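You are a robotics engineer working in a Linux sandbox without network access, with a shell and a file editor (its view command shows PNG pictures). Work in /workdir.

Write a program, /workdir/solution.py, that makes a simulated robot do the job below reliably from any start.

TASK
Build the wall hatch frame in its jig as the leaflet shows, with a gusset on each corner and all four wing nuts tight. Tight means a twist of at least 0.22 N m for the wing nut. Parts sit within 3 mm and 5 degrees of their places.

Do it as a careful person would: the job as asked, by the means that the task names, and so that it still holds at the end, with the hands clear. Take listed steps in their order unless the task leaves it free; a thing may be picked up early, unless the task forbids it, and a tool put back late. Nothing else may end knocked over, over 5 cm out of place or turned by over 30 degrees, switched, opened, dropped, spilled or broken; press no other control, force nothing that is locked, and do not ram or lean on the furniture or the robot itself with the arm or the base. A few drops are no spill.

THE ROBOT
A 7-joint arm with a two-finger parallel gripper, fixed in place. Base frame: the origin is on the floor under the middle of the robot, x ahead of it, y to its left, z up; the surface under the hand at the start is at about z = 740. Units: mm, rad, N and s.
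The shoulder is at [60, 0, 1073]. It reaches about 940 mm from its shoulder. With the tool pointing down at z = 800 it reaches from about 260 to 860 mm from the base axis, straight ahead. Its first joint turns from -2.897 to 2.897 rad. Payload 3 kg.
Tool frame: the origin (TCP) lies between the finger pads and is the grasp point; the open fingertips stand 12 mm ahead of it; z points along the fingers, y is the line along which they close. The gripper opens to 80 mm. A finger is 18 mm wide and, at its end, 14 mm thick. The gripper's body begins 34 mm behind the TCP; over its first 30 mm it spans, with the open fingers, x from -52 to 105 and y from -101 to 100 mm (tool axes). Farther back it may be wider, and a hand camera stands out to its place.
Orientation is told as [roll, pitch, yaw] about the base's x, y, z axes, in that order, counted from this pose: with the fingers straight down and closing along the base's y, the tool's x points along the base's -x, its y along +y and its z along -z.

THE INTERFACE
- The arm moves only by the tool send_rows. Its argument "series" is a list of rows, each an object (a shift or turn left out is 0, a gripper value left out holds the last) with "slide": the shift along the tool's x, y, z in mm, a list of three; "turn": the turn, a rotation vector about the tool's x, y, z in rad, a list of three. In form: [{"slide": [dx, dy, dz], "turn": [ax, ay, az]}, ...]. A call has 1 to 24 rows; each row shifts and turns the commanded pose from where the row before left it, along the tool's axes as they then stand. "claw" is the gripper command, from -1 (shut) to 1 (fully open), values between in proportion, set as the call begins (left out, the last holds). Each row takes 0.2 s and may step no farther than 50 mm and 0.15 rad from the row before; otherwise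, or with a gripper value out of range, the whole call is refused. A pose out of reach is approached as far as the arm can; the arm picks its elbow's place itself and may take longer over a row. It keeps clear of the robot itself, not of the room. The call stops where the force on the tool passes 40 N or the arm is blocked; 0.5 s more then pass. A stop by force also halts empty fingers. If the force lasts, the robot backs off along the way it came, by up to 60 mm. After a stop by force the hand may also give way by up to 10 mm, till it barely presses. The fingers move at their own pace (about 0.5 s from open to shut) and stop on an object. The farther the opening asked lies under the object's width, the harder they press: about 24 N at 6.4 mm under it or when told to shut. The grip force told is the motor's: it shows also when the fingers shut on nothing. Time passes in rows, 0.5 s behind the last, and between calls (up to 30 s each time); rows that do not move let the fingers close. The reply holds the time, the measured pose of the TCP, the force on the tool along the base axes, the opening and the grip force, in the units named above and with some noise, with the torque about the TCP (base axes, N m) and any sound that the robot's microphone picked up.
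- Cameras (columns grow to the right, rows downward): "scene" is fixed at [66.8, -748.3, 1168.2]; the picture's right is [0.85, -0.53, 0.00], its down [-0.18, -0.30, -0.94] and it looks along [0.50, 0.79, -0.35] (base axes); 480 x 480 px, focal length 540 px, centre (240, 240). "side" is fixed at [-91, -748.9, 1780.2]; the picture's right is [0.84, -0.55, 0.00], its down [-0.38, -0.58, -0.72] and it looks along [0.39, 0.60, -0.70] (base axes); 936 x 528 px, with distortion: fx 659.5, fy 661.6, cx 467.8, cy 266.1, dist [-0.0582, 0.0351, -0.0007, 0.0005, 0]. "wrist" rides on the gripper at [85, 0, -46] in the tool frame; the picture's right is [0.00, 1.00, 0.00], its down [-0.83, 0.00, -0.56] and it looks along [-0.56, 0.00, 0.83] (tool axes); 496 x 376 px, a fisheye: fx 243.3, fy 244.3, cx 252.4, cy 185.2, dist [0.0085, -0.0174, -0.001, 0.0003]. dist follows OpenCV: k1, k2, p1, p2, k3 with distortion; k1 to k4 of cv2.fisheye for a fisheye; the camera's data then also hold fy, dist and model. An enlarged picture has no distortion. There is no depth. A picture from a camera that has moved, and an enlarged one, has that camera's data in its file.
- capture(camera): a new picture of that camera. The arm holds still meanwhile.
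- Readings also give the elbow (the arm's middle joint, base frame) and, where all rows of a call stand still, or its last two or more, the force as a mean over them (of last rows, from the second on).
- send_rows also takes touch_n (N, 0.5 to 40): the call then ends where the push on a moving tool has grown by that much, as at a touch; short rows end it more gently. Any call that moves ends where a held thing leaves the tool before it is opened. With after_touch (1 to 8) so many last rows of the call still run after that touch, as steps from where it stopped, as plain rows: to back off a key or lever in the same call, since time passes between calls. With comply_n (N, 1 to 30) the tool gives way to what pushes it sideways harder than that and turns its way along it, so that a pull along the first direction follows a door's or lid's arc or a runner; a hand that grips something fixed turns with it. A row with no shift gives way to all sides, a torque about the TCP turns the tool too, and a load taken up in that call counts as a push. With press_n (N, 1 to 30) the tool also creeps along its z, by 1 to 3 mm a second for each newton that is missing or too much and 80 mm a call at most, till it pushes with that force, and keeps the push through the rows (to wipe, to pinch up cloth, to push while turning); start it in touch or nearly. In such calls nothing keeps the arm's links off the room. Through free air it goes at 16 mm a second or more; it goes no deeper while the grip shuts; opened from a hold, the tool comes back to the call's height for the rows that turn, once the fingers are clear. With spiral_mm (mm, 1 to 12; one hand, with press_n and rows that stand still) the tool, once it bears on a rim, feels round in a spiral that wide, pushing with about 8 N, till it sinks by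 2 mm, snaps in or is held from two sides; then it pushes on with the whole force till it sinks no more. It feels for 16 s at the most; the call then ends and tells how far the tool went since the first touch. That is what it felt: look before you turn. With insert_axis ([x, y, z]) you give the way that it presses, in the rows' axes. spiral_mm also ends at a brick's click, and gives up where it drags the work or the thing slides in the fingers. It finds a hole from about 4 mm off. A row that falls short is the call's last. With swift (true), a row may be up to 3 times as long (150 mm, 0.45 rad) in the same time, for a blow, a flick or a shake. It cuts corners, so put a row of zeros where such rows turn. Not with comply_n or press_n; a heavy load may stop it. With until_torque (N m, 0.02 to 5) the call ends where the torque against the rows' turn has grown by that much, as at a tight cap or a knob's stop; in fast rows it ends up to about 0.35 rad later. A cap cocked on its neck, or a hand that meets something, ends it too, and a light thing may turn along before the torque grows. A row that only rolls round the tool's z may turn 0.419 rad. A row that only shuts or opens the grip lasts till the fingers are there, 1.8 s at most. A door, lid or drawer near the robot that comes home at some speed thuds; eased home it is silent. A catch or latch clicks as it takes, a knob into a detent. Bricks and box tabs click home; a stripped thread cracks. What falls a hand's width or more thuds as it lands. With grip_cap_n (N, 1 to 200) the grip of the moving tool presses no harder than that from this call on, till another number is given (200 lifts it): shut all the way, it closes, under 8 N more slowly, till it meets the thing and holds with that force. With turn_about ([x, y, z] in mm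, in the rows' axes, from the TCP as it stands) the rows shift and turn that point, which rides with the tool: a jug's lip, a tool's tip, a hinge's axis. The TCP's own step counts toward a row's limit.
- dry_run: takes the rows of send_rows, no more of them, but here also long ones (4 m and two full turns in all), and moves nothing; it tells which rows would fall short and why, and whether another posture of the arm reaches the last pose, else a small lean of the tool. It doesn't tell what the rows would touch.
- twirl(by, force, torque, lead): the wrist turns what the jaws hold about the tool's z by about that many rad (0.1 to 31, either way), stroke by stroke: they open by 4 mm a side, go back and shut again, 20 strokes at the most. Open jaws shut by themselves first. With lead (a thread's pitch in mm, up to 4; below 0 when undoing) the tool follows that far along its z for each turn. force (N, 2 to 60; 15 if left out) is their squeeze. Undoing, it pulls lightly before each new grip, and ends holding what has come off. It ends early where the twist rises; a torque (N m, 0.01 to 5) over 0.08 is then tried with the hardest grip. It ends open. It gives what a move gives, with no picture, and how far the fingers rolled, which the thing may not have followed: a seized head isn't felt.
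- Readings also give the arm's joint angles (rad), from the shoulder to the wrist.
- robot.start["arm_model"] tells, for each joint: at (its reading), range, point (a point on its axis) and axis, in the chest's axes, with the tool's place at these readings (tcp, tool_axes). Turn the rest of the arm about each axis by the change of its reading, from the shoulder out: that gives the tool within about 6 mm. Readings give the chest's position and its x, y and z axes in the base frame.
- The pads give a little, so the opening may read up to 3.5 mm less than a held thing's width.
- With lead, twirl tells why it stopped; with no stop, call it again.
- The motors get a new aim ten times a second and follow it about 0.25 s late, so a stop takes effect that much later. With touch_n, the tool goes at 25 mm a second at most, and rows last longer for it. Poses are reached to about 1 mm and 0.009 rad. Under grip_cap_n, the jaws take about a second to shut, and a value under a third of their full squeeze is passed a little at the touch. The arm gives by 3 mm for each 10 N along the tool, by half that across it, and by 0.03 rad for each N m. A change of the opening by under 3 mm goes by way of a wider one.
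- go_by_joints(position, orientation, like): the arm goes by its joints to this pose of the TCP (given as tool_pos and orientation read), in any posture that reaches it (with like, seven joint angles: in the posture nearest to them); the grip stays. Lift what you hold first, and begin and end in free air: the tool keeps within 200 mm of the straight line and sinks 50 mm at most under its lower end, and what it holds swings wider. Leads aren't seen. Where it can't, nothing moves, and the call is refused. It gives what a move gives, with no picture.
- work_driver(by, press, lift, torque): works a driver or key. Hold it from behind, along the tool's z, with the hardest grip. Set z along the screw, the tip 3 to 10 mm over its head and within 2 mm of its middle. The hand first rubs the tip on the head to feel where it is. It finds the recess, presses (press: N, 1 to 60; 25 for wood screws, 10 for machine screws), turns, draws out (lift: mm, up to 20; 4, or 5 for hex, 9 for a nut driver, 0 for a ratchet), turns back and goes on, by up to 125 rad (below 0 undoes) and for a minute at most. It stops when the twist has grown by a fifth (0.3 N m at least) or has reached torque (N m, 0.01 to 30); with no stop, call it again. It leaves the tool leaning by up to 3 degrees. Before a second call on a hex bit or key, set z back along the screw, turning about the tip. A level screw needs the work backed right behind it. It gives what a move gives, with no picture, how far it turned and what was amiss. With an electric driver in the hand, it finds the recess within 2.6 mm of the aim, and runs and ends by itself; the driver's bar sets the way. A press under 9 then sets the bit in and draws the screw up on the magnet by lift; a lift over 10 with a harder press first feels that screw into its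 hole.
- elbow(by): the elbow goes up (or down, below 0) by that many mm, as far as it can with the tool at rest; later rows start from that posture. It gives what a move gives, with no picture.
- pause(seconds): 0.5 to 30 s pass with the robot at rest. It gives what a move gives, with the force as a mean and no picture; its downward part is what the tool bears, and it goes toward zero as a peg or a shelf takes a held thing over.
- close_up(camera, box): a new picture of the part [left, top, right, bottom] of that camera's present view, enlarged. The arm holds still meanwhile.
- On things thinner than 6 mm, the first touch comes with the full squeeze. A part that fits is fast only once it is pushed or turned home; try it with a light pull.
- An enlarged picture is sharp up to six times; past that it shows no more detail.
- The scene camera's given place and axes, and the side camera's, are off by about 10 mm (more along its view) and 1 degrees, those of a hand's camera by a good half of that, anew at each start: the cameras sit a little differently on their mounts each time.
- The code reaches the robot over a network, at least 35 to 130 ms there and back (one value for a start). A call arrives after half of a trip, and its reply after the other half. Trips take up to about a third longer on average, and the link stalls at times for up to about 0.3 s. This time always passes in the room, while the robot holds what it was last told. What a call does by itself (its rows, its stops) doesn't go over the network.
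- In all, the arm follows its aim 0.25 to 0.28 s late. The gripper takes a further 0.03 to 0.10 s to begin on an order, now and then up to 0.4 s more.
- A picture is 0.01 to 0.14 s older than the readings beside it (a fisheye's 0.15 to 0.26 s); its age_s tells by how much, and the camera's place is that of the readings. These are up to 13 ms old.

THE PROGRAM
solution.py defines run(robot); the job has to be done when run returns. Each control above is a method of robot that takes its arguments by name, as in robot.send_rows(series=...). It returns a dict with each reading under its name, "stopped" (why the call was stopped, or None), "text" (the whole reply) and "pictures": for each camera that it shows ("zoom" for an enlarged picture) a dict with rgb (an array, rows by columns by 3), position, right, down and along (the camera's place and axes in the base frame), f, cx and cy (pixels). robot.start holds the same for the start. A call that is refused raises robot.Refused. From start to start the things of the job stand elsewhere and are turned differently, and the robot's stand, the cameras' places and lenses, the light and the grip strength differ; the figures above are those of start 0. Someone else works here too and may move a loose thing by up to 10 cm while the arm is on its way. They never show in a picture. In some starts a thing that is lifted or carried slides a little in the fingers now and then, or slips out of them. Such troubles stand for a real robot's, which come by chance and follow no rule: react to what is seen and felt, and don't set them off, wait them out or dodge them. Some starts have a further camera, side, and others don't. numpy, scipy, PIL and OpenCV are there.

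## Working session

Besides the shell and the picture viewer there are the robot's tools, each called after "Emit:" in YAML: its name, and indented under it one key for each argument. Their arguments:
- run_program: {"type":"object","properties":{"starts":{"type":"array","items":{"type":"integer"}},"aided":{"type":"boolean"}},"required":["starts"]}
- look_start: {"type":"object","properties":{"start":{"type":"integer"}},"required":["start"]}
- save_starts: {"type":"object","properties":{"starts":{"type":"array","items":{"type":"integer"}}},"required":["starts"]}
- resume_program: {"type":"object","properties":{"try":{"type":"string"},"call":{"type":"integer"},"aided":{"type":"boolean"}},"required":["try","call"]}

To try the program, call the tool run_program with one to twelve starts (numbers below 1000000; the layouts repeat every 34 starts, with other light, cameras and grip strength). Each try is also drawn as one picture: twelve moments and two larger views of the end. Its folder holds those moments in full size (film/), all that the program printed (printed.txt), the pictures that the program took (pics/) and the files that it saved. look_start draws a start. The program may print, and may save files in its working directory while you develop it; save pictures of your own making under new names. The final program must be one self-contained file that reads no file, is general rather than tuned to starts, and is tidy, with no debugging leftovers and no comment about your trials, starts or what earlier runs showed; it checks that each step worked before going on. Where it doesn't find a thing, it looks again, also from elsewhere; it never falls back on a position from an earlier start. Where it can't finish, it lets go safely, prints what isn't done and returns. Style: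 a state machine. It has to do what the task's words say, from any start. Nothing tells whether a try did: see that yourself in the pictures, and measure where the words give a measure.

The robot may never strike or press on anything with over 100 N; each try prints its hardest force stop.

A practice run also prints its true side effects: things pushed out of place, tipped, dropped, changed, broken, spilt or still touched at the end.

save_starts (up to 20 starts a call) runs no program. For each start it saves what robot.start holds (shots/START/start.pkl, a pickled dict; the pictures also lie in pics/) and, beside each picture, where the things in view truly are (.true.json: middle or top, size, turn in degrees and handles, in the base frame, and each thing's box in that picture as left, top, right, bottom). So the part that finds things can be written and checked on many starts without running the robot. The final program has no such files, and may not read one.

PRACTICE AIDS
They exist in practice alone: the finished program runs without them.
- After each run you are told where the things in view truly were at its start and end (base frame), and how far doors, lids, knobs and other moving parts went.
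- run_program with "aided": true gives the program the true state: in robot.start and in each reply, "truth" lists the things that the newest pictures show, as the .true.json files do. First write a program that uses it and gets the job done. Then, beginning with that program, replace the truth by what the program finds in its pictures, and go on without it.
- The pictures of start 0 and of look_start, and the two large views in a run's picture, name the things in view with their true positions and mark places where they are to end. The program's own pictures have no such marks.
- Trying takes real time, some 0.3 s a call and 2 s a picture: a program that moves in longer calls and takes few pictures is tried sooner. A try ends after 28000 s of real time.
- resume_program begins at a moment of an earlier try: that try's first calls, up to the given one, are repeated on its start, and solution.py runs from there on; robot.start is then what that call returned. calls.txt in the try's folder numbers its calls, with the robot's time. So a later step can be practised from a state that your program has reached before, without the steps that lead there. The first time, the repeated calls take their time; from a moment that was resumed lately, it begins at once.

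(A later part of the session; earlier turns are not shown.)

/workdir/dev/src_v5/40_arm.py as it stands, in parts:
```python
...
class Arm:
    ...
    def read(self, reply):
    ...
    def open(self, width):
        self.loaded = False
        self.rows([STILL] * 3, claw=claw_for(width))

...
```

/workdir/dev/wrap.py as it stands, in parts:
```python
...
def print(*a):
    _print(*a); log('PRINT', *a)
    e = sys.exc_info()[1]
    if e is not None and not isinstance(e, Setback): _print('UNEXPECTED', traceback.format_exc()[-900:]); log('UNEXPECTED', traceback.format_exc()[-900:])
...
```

View /workdir/dev/m1.png

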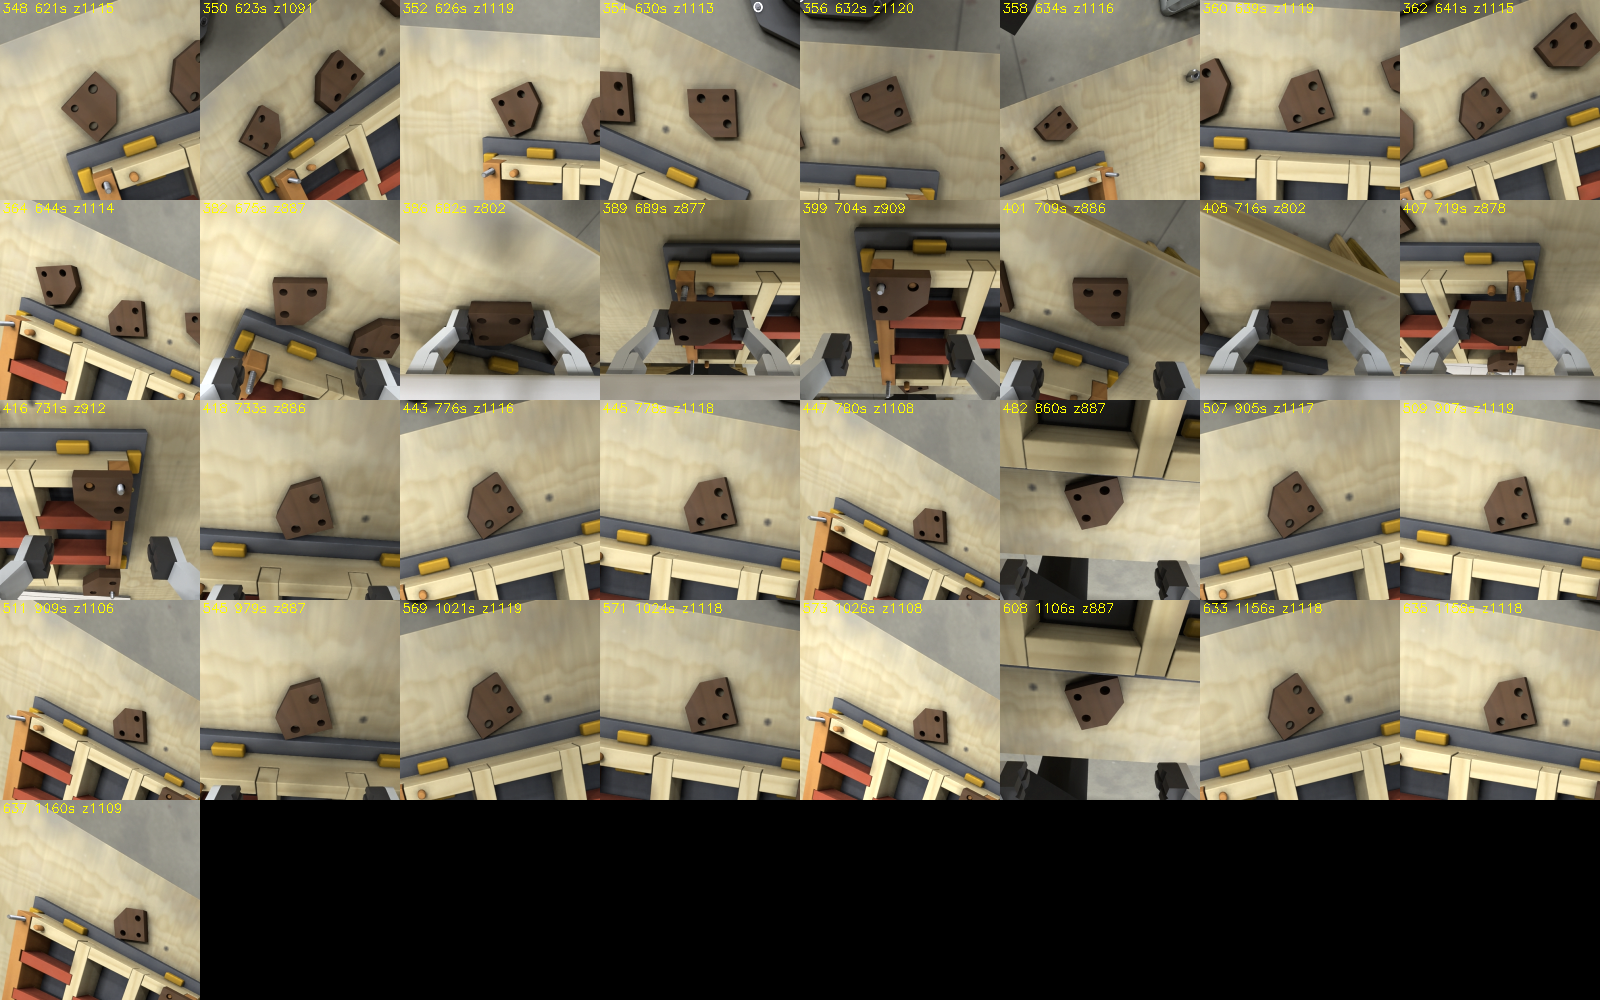

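View /workdir/dev/m2.png

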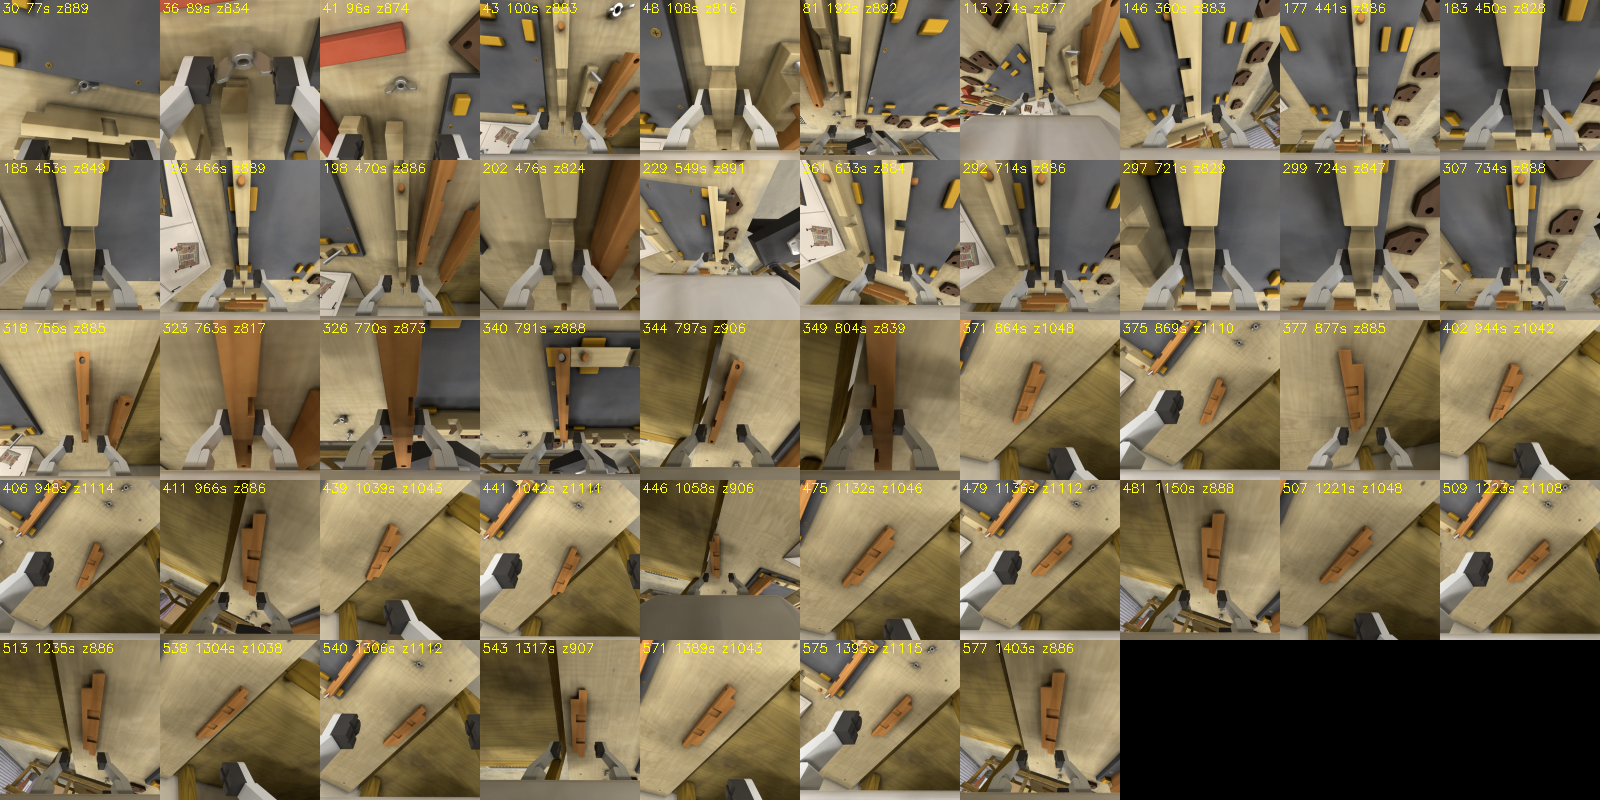

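```bash
cd /workdir/dev; cat x5.py | head -40; grep -h "approach.*gusset" ../runs/0[23]*/log.txt | grep -v "\[[-.0-9]* [-.0-9]* [-.0-9]* -*\.00 [-.0-9]*\] open" | grep " w[45]" | cut -c1-190 | tail; python3 - <<'E'
import json,glob
f=sorted(glob.glob('/workdir/shots/*/pics/*wrist.true.json')+glob.glob('/workdir/shots/*/*wrist.true.json'))[0]; print(open(f).read()[:600])
E
```

```text
def until(job, state, *names):
    while state and state.__name__ not in names: state = job.step(state)
    return state
def TEST(job):
    W = job.world; B = inv(W.bench)
    def at(x, y): return min(W.parts, key=lambda p: norm((B @ p.pose)[:2, 3] - (x, y)))
    for xy in (331, 154), (421, 202):
        for _ in range(3):
            if norm((B @ at(*xy).pose)[:2, 3] - xy) > 30: break
            job.plan = W.plan_parking(at(*xy), IMPOSSIBLE + SPARE_ROOM)
            if job.plan: until(job, job.approach, 'choose')
            else: log('no plan', xy)
    for xy, turn in ((290, -187), .8), ((-315, 16), .6), ((-118, -137), 1.1):
        part = at(*xy); kind = part.kind
        grip = Grip(SPOTS[NUT][1], 0, (0, 0, .75, 0, 0)) if kind is NUT else Grip(SPOTS[kind][0], 0, (0, 6, 0, 0, 0))
        if kind is NUT:
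            grip = min((Grip(SPOTS[NUT][1], f, (0, 0, l, 0, 0)) for f in (0, PI) for l in (.7, -.7)), key=lambda g: W.take_cost(kind, part.pose, g, W.obstacles(part))[0])
        else:
            grip = min((Grip(s, f, (0, 6, 0, 0, 0)) for f in (0, PI) for s in SPOTS[kind] if s.at[0] == 0 and s.yaw == 0), key=lambda g: W.take_cost(kind, part.pose, g, W.obstacles(part))[0])
        goal = W.parking(part, np.eye(4), grip.hold, grip.width)
        job.plan = Plan(part, grip, grip.width + 14, part.pose if goal is None else goal, None, 0)
        if until(job, job.approach, 'choose', 'set_down').__name__ == 'choose': continue
        arm = job.arm
        if kind is NUT:
            T = arm.pose @ pose(turn=(0, -np.sign(tool_angles(arm.pose)[1]) * turn * np.sign((tool_angles(arm.pose @ pose(turn=(0, .01, 0))) - tool_angles(arm.pose))[1]), 0)); arm.move(T)
        else:
            arm.move(shifted(arm.pose, 25 * UP)); arm.move(arm.pose @ pose(turn=(turn, 0, 0)))
        job.let_go(grip.width + 25); arm.rise(60); W.strike_off(part)
    state = job.search
    while state:
        state = until(job, job.step(state), 'approach', 'finish')
        if state.__name__ == 'finish' or not job.plan.part.toppled(): break
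139: approach @387 gusset [31.3 -157.8 -12.0] -> [115.0 -75.0 38.0] fit grip [-5.9 -5.9 15.0] w54 [.00 .00 .00 .30 .00] open 79 cost 5.5
122: approach @315 gusset [71.6 -174.4 -12.0] -> [-115.0 -75.0 38.0] fit grip [-.2 -11.0 16.9] w49.5 [.00 .00 -.25 -.30 .00] open 75 cost 6.4
171: approach @524 gusset [-128.3 -159.6 -12.0] -> [115.0 -75.0 38.0] fit grip [-11.0 -.3 16.9] w50 [.00 .00 -.25 .30 .00] open 75 cost 7.8
145: approach @372 gusset [72.2 -174.3 -12.0] -> [-115.0 -75.0 38.0] fit grip [-.2 -11.0 16.9] w50 [.00 .00 -.25 -.30 .00] open 75 cost 6.4
153: approach @376 gusset [142.4 -153.8 -12.0] -> [-115.0 -75.0 38.0] fit grip [-13.9 -.2 16.9] w50 [.00 .00 -.25 .30 .00] open 75 cost 5.6
138: approach @362 gusset [13.7 -168.5 -12.0] -> [-115.0 -75.0 38.0] fit grip [-.2 -12.5 15.0] w50 [.00 .00 .00 .30 .00] open 75 cost 3.5
132: approach @337 gusset [-39.4 -178.3 -12.0] -> [115.0 -75.0 38.0] fit grip [-13.9 -.2 16.9] w50 [.00 .00 .25 .30 .00] open 75 cost 5.5
{"time_s": 0.0, "things": [{"name": "notched rail", "centre": [544.0, 304.0, 768.0], "size": [280.0, 19.0, 57.0], "yaw": -4.0, "tilt": 0, "foot_top_z": [740.0, 797.0], "box": [357, 78, 429, 219]}, {"name": "drilled end stud", "centre": [595.0, 405.0, 759.0], "size": [200.0, 19.0, 38.0], "yaw": 0.0, "tilt": 0, "foot_top_z": [740.0, 778.0], "box": [401, 134, 443, 218]}, {"name": "grooved inner stud", "centre": [584.0, -96.0, 759.0], "size": [200.0, 19.0, 38.0], "yaw": 168.0, "tilt": 0, "foot_top_z": [740.0, 778.0], "box": [178, 119, 199, 216]}, {"name": "notched rail", "centre": [608.0, 358.0, 7
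```

```bash
cd /workdir/dev; wc -l src/*; cat src/50_plan.py
```

```text
  129 src/10_base.py
  154 src/20_shapes.py
   12 src/25_hand.py
  209 src/30_vision.py
  143 src/32_parts.py
  188 src/40_arm.py
  475 src/50_plan.py
  455 src/60_job.py
 1765 total


# ---------------------------------------------------------------- planning: grips, places, and room for the hand

FRONT_EDGE = -244
BENCH_SPAN = (-425, 500, FRONT_EDGE, 370)          # where parts may lie, in the jig's axes
BENCH_LOOKS = (-90, -120), (-270, -120), (-270, 140), (-90, 140), (110, 140), (310, 140), (310, -120), (110, -120)
FURNITURE = boxes((-423, 900, FRONT_EDGE, 450, -60, -2), (-900, 900, 450, 500, 0, 800),              # bench, wall
                  (-515, -455, -170, -80, -100, 800), (-900, -452, -170, 450, 330, 370))       # the rack beside it
CLUTTER = boxes((430, 551, 15, 126, 0, 74), (452, 528, -17, 100, 75, 76),                      # printer, its label
                (428, 472, -141, -69, 0, 30), (507, 554, -151, -69, 0, 32),                    # two cartons
                (545, 900, 190, 450, 0, 270))                                                  # the next job's leaflet
CARRY_HEIGHT = PLATE + BOLT_TOP + 9          # of a carried part's underside, over the bench


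class Slot:
    """A part's place in the jig and the poses in which it fits."""

    def __init__(self, kind, at, yaws):
        self.kind, self.poses = kind, [flat(*at, yaw) for yaw in yaws]
        self.part = None


class Joint:
    """How a kind of part goes in: the parts that it joins, where it does, and at what heights over its place
    it has to pass an edge of theirs."""

    def __init__(self, mates, ends, rims, aside=0.):
        self.mates, self.ends, self.rims, self.aside = mates, np.array(ends, float), rims, aside
        self.lever = max(END_X - DOWEL_X, norm(self.ends[1] - self.ends[0]) / 2)


JOINTS = {RAIL: Joint((), [(-87, 0, 0), (87, 0, 0)], [10]),
          END_STUD: Joint((RAIL,), [(-RAIL_Y, 0, 0), (RAIL_Y, 0, 0)], [TALL, 19], aside=-0.3),
          INNER_STUD: Joint((RAIL,), [(-RAIL_Y, 0, 0), (RAIL_Y, 0, 0)], [TALL, 19]),
          BLOCK: Joint((END_STUD, INNER_STUD), [(-38.5, 0, 0), (38.5, 0, 0)], [26]),
          GUSSET: Joint((RAIL,), [GUSSET_HOLE] * 2, [BOLT_TOP - TALL, 8]),
          NUT: Joint((RAIL,), [(0, 0, 0)] * 2, [BOLT_TOP - TALL - GUSSET_THICK])}


def frame_slots():
    ends = [(a, b) for b in (1, -1) for a in SIGNS]
    gussets = []
    for a, b in ends:
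        yaw = np.arctan2(b, a) + 3 * PI / 4
        gussets.append(Slot(GUSSET, (a * END_X, b * RAIL_Y, TALL) - carry(flat(0, 0, 0, yaw), GUSSET_HOLE), [yaw]))
    return ([Slot(RAIL, (0, s * RAIL_Y, 0), (0, PI)) for s in (1, -1)]
            + [Slot(END_STUD, (s * END_X, 0, 0), [s * PI / 2]) for s in SIGNS]
            + [Slot(INNER_STUD, (s * INNER_X, 0, 0), [-s * PI / 2]) for s in SIGNS]
            + [Slot(BLOCK, (x, y, 12), (0, PI)) for x, y in [(0, 0)] + [(a * 87, b * GROOVE_Y) for a, b in ends]]
            + gussets
            + [Slot(NUT, (a * END_X, b * RAIL_Y, TALL + GUSSET_THICK), np.arange(8) * PI / 4) for a, b in ends])


class Spot:
    """Where the pads can meet a part at that rest: the place of their tips, their turn, the part's width there, how
    poor a hold that is, the most that each figure of a Grip's manner may be, the most lean for fitting, and how
    far the part can stay skewed between the shut pads."""

    def __init__(self, at, yaw, width, cost, limits, fitting_lean=-1., play=0., rest=np.eye(4)):
        self.at, self.yaw, self.width, self.cost, self.limits = at, yaw, width, cost, np.array(limits)
        self.fitting_lean, self.play, self.rest = fitting_lean, play, rest


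def bar_spots(offsets, tips, limits):
    return [Spot((x, 0, tips), 0, 19, abs(x) / 20, limits, 0.5 if abs(x) < 60 else -1)
            for x in {s * x for x in offsets for s in SIGNS}]


BAR_LIMITS, GUSSET_LIMITS = (4, 10, .85, .7, .35), (4, 3, .85, .35, .3)
SPOTS = {RAIL: bar_spots((0, 20, 70, 86), 18, BAR_LIMITS),
         END_STUD: bar_spots((0, 12, 56, 70), 18, BAR_LIMITS),
         INNER_STUD: bar_spots([17], 18, (1, 10, .85, .3, .35)) + bar_spots((56, 70), 18, BAR_LIMITS),
         BLOCK: bar_spots((0, 14, 27), 6, (6, 11, .85, .7, .5)) + [Spot((0, 0, 8), PI / 2, 77, 5, (3, 8, .85, 0, 0))],
         GUSSET: [Spot((-0.25, -12.5, 3), PI / 2, 49.5, 0, GUSSET_LIMITS, 0.5),
                  Spot((-12.5, -0.25, 3), 0, 49.5, 0, GUSSET_LIMITS, 0.5),
                  Spot((-5.9, -5.9, 3), -PI / 4, 54, 1, GUSSET_LIMITS, 0.5)],
         NUT: [Spot((0, 0, 2.5), 0, 13.6, 0, (2.5, 0.5, .85, .8, .25), 0, 0.5), Spot((0, 0, 8), PI / 2, 33, 2, (5, 3, .85, .2, .2)),
               *[Spot((x, 0, 6), 0, 3, 6, (1, 2, .6, .4, .25)) for x in (-17.5, 17.5)]]}


class Part:
    def __init__(self, kind, T):
        self.kind, self.pose = kind, T
        self.slot = self.meant = None
        self.in_reach = False                # known to stay so as the frame grows

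    def toppled(self):
        return bool(self.kind.falls) and abs(roll_of(self.pose)) > 0.3

    def rest(self):
        return self.kind.rest(roll_of(self.pose) * self.toppled())

    def spots(self):
        """A toppled part is taken from above across whatever it shows to the pads."""
        if not self.toppled():
            return SPOTS[self.kind]
        width, height = self.kind.section(self.rest())
        if self.kind is NUT:
            return [Spot((0, 7, 1.5), PI / 2, 33, 0, (3, 2, .5, .3, .3), rest=self.rest())]
        return [Spot((spot.at[0], 0, max(height / 2 - 9, 3)), 0, width, spot.cost, spot.limits * (1, .6, 1, .7, 1), rest=self.rest())
                for spot in SPOTS[self.kind] if spot.yaw == 0]


class Grip:
    """A way to hold a part at a spot.  `hold` is the tool's pose in the part's frame.  The manner is how far the pads
    are moved along and up, and how far the hand leans, is skewed and is rolled.  A skewed or rolled hand comes
    at `tool`, round a greater span, and squares the part as it shuts."""

    def __init__(self, spot, flip, manner):
        self.spot, self.flip, self.manner, self.width = spot, flip, np.array(manner, float), spot.width
        along, up, lean, skew, roll = manner
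        turned = tool_pose((0, 0, 0), spot.yaw + flip, lean)
        side = np.cross(turned[:3, 1], UP)
        lowest = turned[:3, :3] @ (9 * np.clip(-2 * lean, -1, 1), 0, 12)          # toward the pads' lowest corner
        at = spot.at + side * along + UP * (abs(up) + 12 * np.cos(lean) + 9 * abs(np.sin(lean))) - lowest * (1, 1, 0)
        self.hold = inv(spot.rest) @ pose(at, np.clip(skew, -spot.play, spot.play) * UP) @ turned
        self.tool = inv(spot.rest) @ pose(at, skew * UP) @ pose(turn=roll * side) @ turned
        self.span = spot.width / np.cos(skew) / np.cos(roll) + 22 * np.tan(abs(skew)) + 20 * np.tan(abs(roll))
        self.cost = spot.cost + abs(self.manner) @ (0.2, 0.25, 6, 5, 14)
        self.for_fitting = abs(lean) <= spot.fitting_lean


def grips_at(spots):
    manners = [np.array([0, up, lean, skew, 0]) for up in (0, 6) for lean in (0, .25, -.25, .5, -.5, .75, -.75)
               for skew in (0, .3, -.3, .6, -.6)]
    return sorted((Grip(spot, flip, manner) for spot in spots for flip in (0, PI) for manner in manners
                   if (abs(manner) <= spot.limits).all()), key=lambda grip: grip.cost)


USUAL_GRIPS = {kind: grips_at(spots) for kind, spots in SPOTS.items()}


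class Tipping:
    """A way to roll a lying part over onto its next side.  One fingertip presses on it just inside its upper edge
    and drags that along its arc, which lifts the far edge; the other finger then carries the far edge up and over.
    The tool's poses and the part's new pose are in the part's frame."""

    def __init__(self, kind, roll, x, flip):
        rest, side = kind.rest(roll), kind.rest(np.round(roll / (PI / 2)) * PI / 2)
        (width, height), past = kind.section(side), roll_of(rest @ inv(side))
        inside = min(5, width / 3)
        self.opening = np.hypot(width - inside, height) + 2
        lean = np.arcsin(min(15, height - 4) / (self.opening + 14))
        hand = pose(turn=(-lean, 0, 0)) @ tool_pose((x, self.opening / 2, 12), flip)

        def rolled(angle):
            edge = pose((0, -np.copysign(width / 2, angle), 0))
            return edge @ pose(turn=(angle, 0, 0)) @ inv(edge)

        tips = [carry(rolled(angle), (0, inside - width / 2, height)) for angle in np.linspace(past, 0.65, 8)]
        tips += [tips[-1] + share * width * np.array([0, -0.95, 0.8]) for share in np.linspace(0.1, 1, 11)]
        to_part = inv(rolled(past) @ side)
        self.path = [to_part @ shifted(hand, tip) for tip in tips]
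        self.tool, self.result = self.path[0], to_part @ shifted(rolled(PI / 2), (0, -width / 3, 0)) @ side


WIDEST, IMPOSSIBLE = 80.4, 100.


def pose_cost(tool, span, obstacles, margins=(8, 4), load=boxes()):
    """How awkward it is to bring the hand down to this pose round something so wide, and the opening to use.
    Over IMPOSSIBLE, the cost tells how much room or reach is lacking."""
    hard = max(strain(tool), strain(shifted(tool, 30 * UP)))
    body = min(gap(moved(shifted(tool, z * UP), HAND_BODY), obstacles, 10) for z in (0, 30, 60))
    body = min(body, gap(moved(tool, HAND_BODY), load, 10))
    wrist = min(gap(forearm_boxes(shifted(tool, z * UP)), obstacles) for z in (0, 75))
    options = []
    for margin in margins:
        opening = min(span + 2 * margin, WIDEST)
        room = min(margin, gap(moved(tool, finger_boxes(opening)), obstacles, 10))
        lack = max(0, 23 * (hard - 1)) + max(0, 1.5 - body) + max(0, 2 - room) + max(0, 16 - wrist) / 2
        tight = max(0, 7 - body) / 2 + max(0, 6 - room) / 2 + max(0, 28 - wrist) / 2
        options.append((IMPOSSIBLE + lack if lack else 2 * hard + tight, opening))
    return min(options)


def leeway(T, load, obstacles):
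    """Zero if the arm, the open hand and its load have room at this pose; else, below zero, how much is lacking."""
    hand = np.vstack([HAND_BODY, boxes((-10, 10, -62, 62, -34, 12)), load])
    return min(0, 3 * (1 - strain(T)), gap(moved(T, hand), obstacles, 10) - 4, (gap(forearm_boxes(T), obstacles) - 26) / 2)


class Plan:
    """How to take a part, and the pose to put it in: in a slot, or (with no slot) on the bench."""

    def __init__(self, part, grip, opening, goal, slot, cost):
        self.part, self.grip, self.opening, self.goal, self.slot, self.cost = part, grip, opening, goal, slot, cost
        self.origin = part.pose


class World:
    """What is known to be on the bench."""

    def __init__(self, jig, leaflet):
        self.jig, self.bench = jig, jig @ flat(0, 0, -PLATE)
        self.clutter = np.vstack([moved(self.bench, CLUTTER), moved(leaflet, LEAFLET.bulk)])
        self.fixed = np.vstack([moved(self.bench, FURNITURE), moved(jig, JIG.solid), self.clutter])
        self.parts, self.slots = [], frame_slots()
        self.misses = []                     # tool poses at which a grasp has failed
        self.chance = np.random.default_rng(0)

    def obstacles(self, without=None):
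        return np.vstack([self.fixed] + [moved(p.pose, p.kind.bulk) for p in self.parts if p is not without])

    def occluders(self, without=None):
        return np.vstack([moved(self.jig, JIG.solid)] + [moved(p.pose, p.kind.shape.solid) for p in self.parts if p is not without])

    def obstacles_later(self, part):
        """The obstacles as they will be when it is this part's turn."""
        rank = KINDS.index(part.kind)
        return np.vstack([self.fixed] + [moved(p.pose, p.kind.bulk) for p in self.loose() if KINDS.index(p.kind) > rank]
                         + [moved(self.jig @ s.poses[0], s.kind.bulk) for s in self.slots if KINDS.index(s.kind) <= rank])

    def loose(self, kind=None):
        return [p for p in self.parts if p.slot is None and kind in (None, p.kind)]

    def free_slots(self, kind=None):
        return [slot for slot in self.slots if slot.part is None and kind in (None, slot.kind)]

    def missing(self, kind):
        return len(self.free_slots(kind)) - len(self.loose(kind))

    def room(self, kind, T):
        """How far a part at T is from the nearest thing; below zero it would be in it."""
        return gap(moved(T, kind.shape.solid), np.vstack([self.fixed[:1], self.occluders()]))

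    def likeliest(self, kind, rest, views, white, height, most):
        poses = candidates(kind, rest, views, shifted(self.bench, height * UP), BENCH_SPAN, white)
        return list(islice((T for T in poses if self.room(kind, T) > -9), most))

    def take_stock(self, kind, views, white):
        """Adds the parts of the kind that stand upright on the bench."""
        found = [rate(kind, T, views, self.occluders(), white)
                 for T in self.likeliest(kind, np.eye(4), views, white, 0, kind.count + 5)]
        for T, merit in sorted(found, key=second, reverse=True):
            if merit > 0.3 and self.missing(kind) and self.room(kind, T) > -2.5:
                self.parts.append(Part(kind, T))

    def breed(self, kind, poses, views, white, rounds):
        """Fits poses of a loose part to what is new in the views, and jolts the best of them, fewer each round."""
        others, middle = np.vstack([self.occluders(), self.clutter]), kind.inside.mean(0)
        views = [view.without([(JIG, self.jig)] + [(p.kind.shape, p.pose) for p in self.parts]) for view in views]

        def rated(T):
            T, merit = rate(kind, T, views, others, white, freedom=ANY_WAY, reaches=(6, 4, 2.5, 1.2), strict=True)
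            on_clutter = hidden(self.clutter, carry(T, middle) - 999 * UP, carry(T, [middle]))[0]
            return T, merit / (1 + (self.room(kind, T) / 7) ** 4) * (not on_clutter)

        def jolted(T):
            turn = self.chance.normal(size=3) * (0.5, 6 / kind.radius, 3 / kind.radius)
            return T @ pose(middle + self.chance.normal(size=3) * (kind.radius / 12, 3, 3), turn) @ pose(-middle)

        found = list(map(rated, poses))
        for kept in rounds:
            found = [max([best] + [rated(jolted(best[0])) for _ in range(8)], key=second)
                     for best in sorted(found, key=second, reverse=True)[:kept]]
        return sorted(found, key=second, reverse=True)

    def guesses(self, kind, views, white):
        """Where a missing part may be, lying in any way and on anything: up to three places."""
        poses = [T for roll in (0, *kind.falls) for height in (0, 12, 28, 50)
                 for T in self.likeliest(kind, kind.rest(roll), views, white, height, 3)]
        found, places = self.breed(kind, poses, views, white, (20, 14, 10, 8)), []
        for T, merit in found:
            if merit > 0.6 * found[0][1] > 0.1 and all(norm((T - U)[:3, 3]) > 60 for U in places):
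                places.append(T)
        return places[:3]

    def confirm(self, kind, guess, views, white):
        """The pose and merit of a part near the guess in enlarged views; it may be turned any way round its middle."""
        middle = pose(kind.inside.mean(0))
        turns = [pose(turn=UP * yaw) @ pose(turn=(roll, 0, 0)) for roll in np.arange(4) * PI / 2
                 for yaw in np.arange(0, 2 * PI, PI if kind.radius > 35 else PI / 4)]
        return self.breed(kind, [guess @ middle @ turn @ inv(middle) for turn in turns], views, white, (6, 4, 3, 2, 2))[0]

    def add_stray(self, kind, T):
        if kind in TURNED_OVER and T[2, 2] < -0.7:
            T = T @ TURNED_OVER[kind]
        settled = self.settled(kind, T)
        self.parts.append(Part(kind, T if settled is None else settled))

    def settled(self, kind, T):
        """The pose close to T at which the part lies flat on the bench or the plate, or None."""
        rest, body = kind.nearest_rest(T), carry(T, kind.body)
        for level in self.bench[2, 3], self.jig[2, 3]:
            U = flat(0, 0, level, yaw_of(T @ inv(rest))) @ rest
            U = shifted(U, (body - carry(U, kind.body)).mean(0) * (1, 1, 0))
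            if abs(body - carry(U, kind.body)).max() < 5:
                return U

    def add_to_frame(self, plan):
        part = plan.part
        part.pose, part.meant, part.slot, plan.slot.part = plan.goal, plan.goal, plan.slot, part

    def strike_off(self, part):
        """Forgets a part that is not where it was thought to be."""
        self.parts.remove(part)
        if part.slot:
            part.slot.part = None

    def mate(self, kind, point):
        """The part of the frame that one of this kind joins at that point."""
        return min((p for p in self.parts if p.slot and p.kind in JOINTS[kind].mates), default=None,
                   key=lambda p: norm((abs(carry(inv(p.pose), point)[:2]) - (p.kind.radius, 0)).clip(0)))

    def seat(self, kind, T):
        """The pose T in the frame, moved as far as the parts that it joins lie off their own places."""
        ends = carry(T, JOINTS[kind].ends)
        one, other = (carry(mate.pose @ inv(mate.meant), end) - end if mate else np.zeros(3)
                       for end, mate in ((end, self.mate(kind, end)) for end in ends))
        along, middle = ends[1] - ends[0], ends.mean(0)
        turn = np.cross(along, other - one)[2] / (along @ along + 1)
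        return pose(middle + (one + other) / 2 * (1, 1, 0), turn * UP) @ shifted(T, -middle) @ flat(0, JOINTS[kind].aside, 0)

    def take_cost(self, kind, T, grip, obstacles):
        """Cost and opening of a grip on a part at T.  It costs more if it has failed, or if it swings the part into something."""
        tool = T @ grip.tool
        cost, opening = pose_cost(tool, grip.span, obstacles, load=moved(T, kind.bulk))
        misses = sum(norm((tool - miss)[:3, 3]) + 50 * norm(turn_of(inv(miss) @ tool)) < 20 for miss in self.misses)
        swung = gap(moved(shifted(tool @ inv(grip.hold), 5 * UP), kind.bulk), obstacles, 1) if grip.manner[3] else 1
        return cost + (grip.cost + 2 * misses + min(1 - swung, 12)) * (1 if cost < IMPOSSIBLE else 0.1), opening

    def easy_to_take(self, kind, T, obstacles, most):
        grips = itertools.takewhile(lambda grip: grip.cost < most, USUAL_GRIPS[kind])
        return any(self.take_cost(kind, T, grip, obstacles)[0] < most for grip in grips)

    def takes(self, part):
        """Cost, opening and grip of the ways to take a part: usual ones and, if all are poor, ones bred from them."""
        obstacles, chance = self.obstacles(part), self.chance

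        def rated(grip):
            return *self.take_cost(part.kind, part.pose, grip, obstacles), grip

        def bred(takes, size):
            for _ in range(30):
                grip, one, other = (takes[min(chance.geometric(share), len(takes)) - 1][2] for share in (0.4, 0.12, 0.12))
                limits = grip.spot.limits
                jolt = size * limits * chance.normal(size=5) * (chance.random(5) < 0.5)
                manner = grip.manner + (jolt if chance.random() < 0.4 else (one.manner - other.manner) * chance.uniform(0.4, 1.5))
                takes.append(rated(Grip(grip.spot, grip.flip, np.clip(manner, -limits, limits))))
                takes.sort(key=first)
            return takes

        spots = part.spots()
        takes = sorted(map(rated, grips_at(spots)), key=first)
        if takes[0][0] > 7:
            lines = [[take for take in takes if (take[2].spot, take[2].flip) == (spot, flip)]
                     for spot in spots for flip in (0, PI)]
            for size, kept in zip(np.geomspace(0.8, 0.03, 20), np.geomspace(14, 2, 20)):
                lines = sorted((bred(line, size) for line in lines), key=lambda line: line[0][0])[:round(kept)]
            takes = [line[0] for line in lines]
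        return takes

    def best_slot(self, kind, hold, width, obstacles):
        """Cost, pose and slot of the easiest place for a part that is held so."""
        return min(((pose_cost(self.jig @ T @ hold, width, obstacles, [4])[0] + 0.01 * i, self.jig @ T, slot)
                    for i, slot in enumerate(self.free_slots(kind)) for T in slot.poses), key=first)

    def plan_fitting(self, part, most=8.):
        """The best way straight into a slot, or None."""
        best, obstacles = None, self.obstacles(part)
        for grip in USUAL_GRIPS[part.kind]:
            if grip.for_fitting and grip.cost + 1 < most:
                cost, opening = self.take_cost(part.kind, part.pose, grip, obstacles)
                if cost + 1 < most:
                    more, goal, slot = self.best_slot(part.kind, grip.hold, grip.width, obstacles)
                    if cost + more < most:
                        best, most = Plan(part, grip, opening, goal, slot, cost + more), cost + more
        return best

    def tipping(self, kind, T, obstacles):
        """Cost and way of the easiest tipping of a part that lies flat at T."""
        places = (-15, 15) if kind is INNER_STUD else [0]              # beside the middle groove
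        ways = [Tipping(kind, roll_of(T), x, flip) for x in places for flip in (0, PI)]
        return min(((max(pose_cost(T @ tool, way.opening - 8, obstacles, [4])[0] for tool in way.path[::6])
                     + IMPOSSIBLE * (gap(moved(shifted(T @ way.result, 6 * UP), kind.bulk), obstacles) < 3), way)
                    for way in ways), key=first)

    def plan_tipping(self, part):
        T = self.settled(part.kind, part.pose)
        if T is not None:
            cost, way = self.tipping(part.kind, T, self.obstacles(part))
            if cost < IMPOSSIBLE:
                return Plan(part, way, way.opening, T @ way.result, None, cost)

    def parking(self, part, rest, hold, width):
        """A free place for a part that is held so, where it is easy to take or to tip up; or None."""
        kind, now, later = part.kind, self.obstacles(part), self.obstacles_later(part)
        things = np.vstack([now, later])
        tops = corners(things)[:, 2].reshape(-1, 8).max(1) - self.bench[2, 3]
        lying = kind.rest(np.copysign(PI / 2, roll_of(rest))) if rest[2, 2] < 1 else None
        start = part.pose @ hold
        places = [*itertools.product(range(-330, 331, 30), range(-200, 131, 30), [0], np.arange(8) * PI / 4),
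                  *itertools.product([0], (-20, 0, 20), [PLATE], (0, PI))]
        origin = inv(self.bench) @ part.pose @ inv(rest)
        places.sort(key=lambda place: norm(place[:2] - origin[:2, 3]) + 10 * abs(wrap(place[3] - yaw_of(origin))))
        for room, place in itertools.product((25, 10), places):
            frame = self.bench @ flat(*place)
            bulk = moved(frame @ rest, kind.bulk)
            if (gap(bulk, things[tops > place[2] + 1]) > room and carry(inv(self.bench), corners(bulk))[:, 1].min() > FRONT_EDGE + 25
                    and pose_cost(frame @ rest @ hold, width, now, [6])[0] < 3
                    and (self.easy_to_take(kind, frame, later, 1.2) if lying is None else
                         self.tipping(kind, frame @ lying, now)[0] < 3)
                    and self.route(start, frame @ rest @ hold, moved(inv(hold), kind.bulk), part)[1] > -2):
                return frame @ rest

    def plan_parking(self, part, most):
        for cost, opening, grip in self.takes(part)[:3]:
            goal = self.parking(part, grip.spot.rest, grip.hold, grip.width) if cost < most else None
            if goal is not None:
                return Plan(part, grip, opening, goal, None, cost)

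    def plans(self, most=IMPOSSIBLE):
        """What might be done next, the most pressing first: right what has toppled; fetch out what the growing
        frame would shut in; fit a part of the kind whose turn it is; move it, or a neighbour, to a better place."""
        kind = self.free_slots()[0].kind
        for part in filter(Part.toppled, self.loose()):
            yield self.plan_tipping(part) or self.plan_parking(part, most)
        upright = [part for part in self.loose() if not part.toppled()]
        for part in upright:
            part.in_reach = part.in_reach or self.easy_to_take(part.kind, part.pose, self.obstacles_later(part), 7)
            if not part.in_reach and gap(moved(part.pose, part.kind.bulk), moved(self.jig, JIG.solid), 100) < 100:
                yield self.plan_parking(part, most)
        yield min(filter(None, (self.plan_fitting(part) for part in upright if part.kind is kind)),
                  key=lambda plan: plan.cost, default=None)
        near = [(min(gap(moved(p.pose, p.kind.bulk), moved(q.pose, q.kind.bulk), 60) for q in self.loose(kind)), p) for p in upright]
        yield from (self.plan_parking(part, most) for apart, part in sorted(near, key=first) if apart < 60)

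    def hover(self, tool):
        """A pose over this one from which the camera sees what is to be gripped."""
        inward, obstacles = unit((self.jig[:3, 3] - tool[:3, 3]) * (1, 1, 0)), self.obstacles()
        return max((shifted(tool, UP * (self.bench[2, 3] + CARRY_HEIGHT + 22 + up - tool[2, 3]) + inward * back)
                    for back in (0, 20, 40, 70) for up in (0, 25)), key=lambda T: leeway(T, boxes(), obstacles))

    def route(self, start, goal, load, carried):
        """Poses that lead up from the start, across and down to the goal: the lowest and straightest that are clear.
        Also gives the leeway along them, less that at their ends."""
        obstacles, body = self.obstacles(carried), np.vstack([finger_boxes(0), load])

        def lifted(T, height, inward=(0, 0, 0), upright=False):
            T = tool_pose(T[:3, 3], tool_angles(T)[0]) if upright else T
            lowest = corners(moved(T, body))[:, 2].min() - self.bench[2, 3]
            way = inward * unit((0, -60, 0) - carry(inv(self.bench), T[:3, 3]) * (1, 1, 0))
            return shifted(T, UP * max(0, height - lowest) + self.bench[:3, :3] @ way)

        inwards = [np.array((x, y, 0)) for x, y in ((0, 0), (50, 50), (110, 110), (110, 0), (0, 130), (0, 220))]
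        uprights = {False, max(start[2, 2], goal[2, 2]) > -0.97}
        enough = min(leeway(lifted(T, 60), boxes(), obstacles) for T in (start, goal)) - 0.5
        best, most = None, -np.inf
        for more, near, far, upright in sorted(itertools.product((0, 20, 60), inwards, inwards, uprights),
                                               key=lambda way: way[0] + norm(way[1]) + norm(way[2]) + 100 * way[3]):
            up, down = lifted(start, CARRY_HEIGHT + more, near, upright), lifted(goal, CARRY_HEIGHT + more, far, upright)
            path = [lifted(start, 60) if upright or near.any() else up, up, down, lifted(goal, 60) if upright or far.any() else down]
            least = 0
            for T in (T for a, b in zip(path, path[1:]) for T in between(a, b, 30)):
                least = min(least, leeway(T, load, obstacles))
                if least <= most:
                    break
            else:
                best, most = path + [goal], least
            if most > enough:
                break
        return [b for a, b in zip([start] + best, best) if not np.allclose(a, b, atol=0.01)] or [goal], most - enough

    def cramped(self, T):
        """Whether the forearm might meet something at this pose if the elbow has drifted."""
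        return gap(forearm_boxes(T), self.fixed, 70) < 70

    def legs(self, start, path):
        """The path, parted where it gets cramped."""
        for i, (a, b) in enumerate(zip([start] + path, path) if not self.cramped(start) else ()):
            for T in filter(self.cramped, between(a, b, 15)):
                return path[:i] + [T], path[i:]
        return [path]
```

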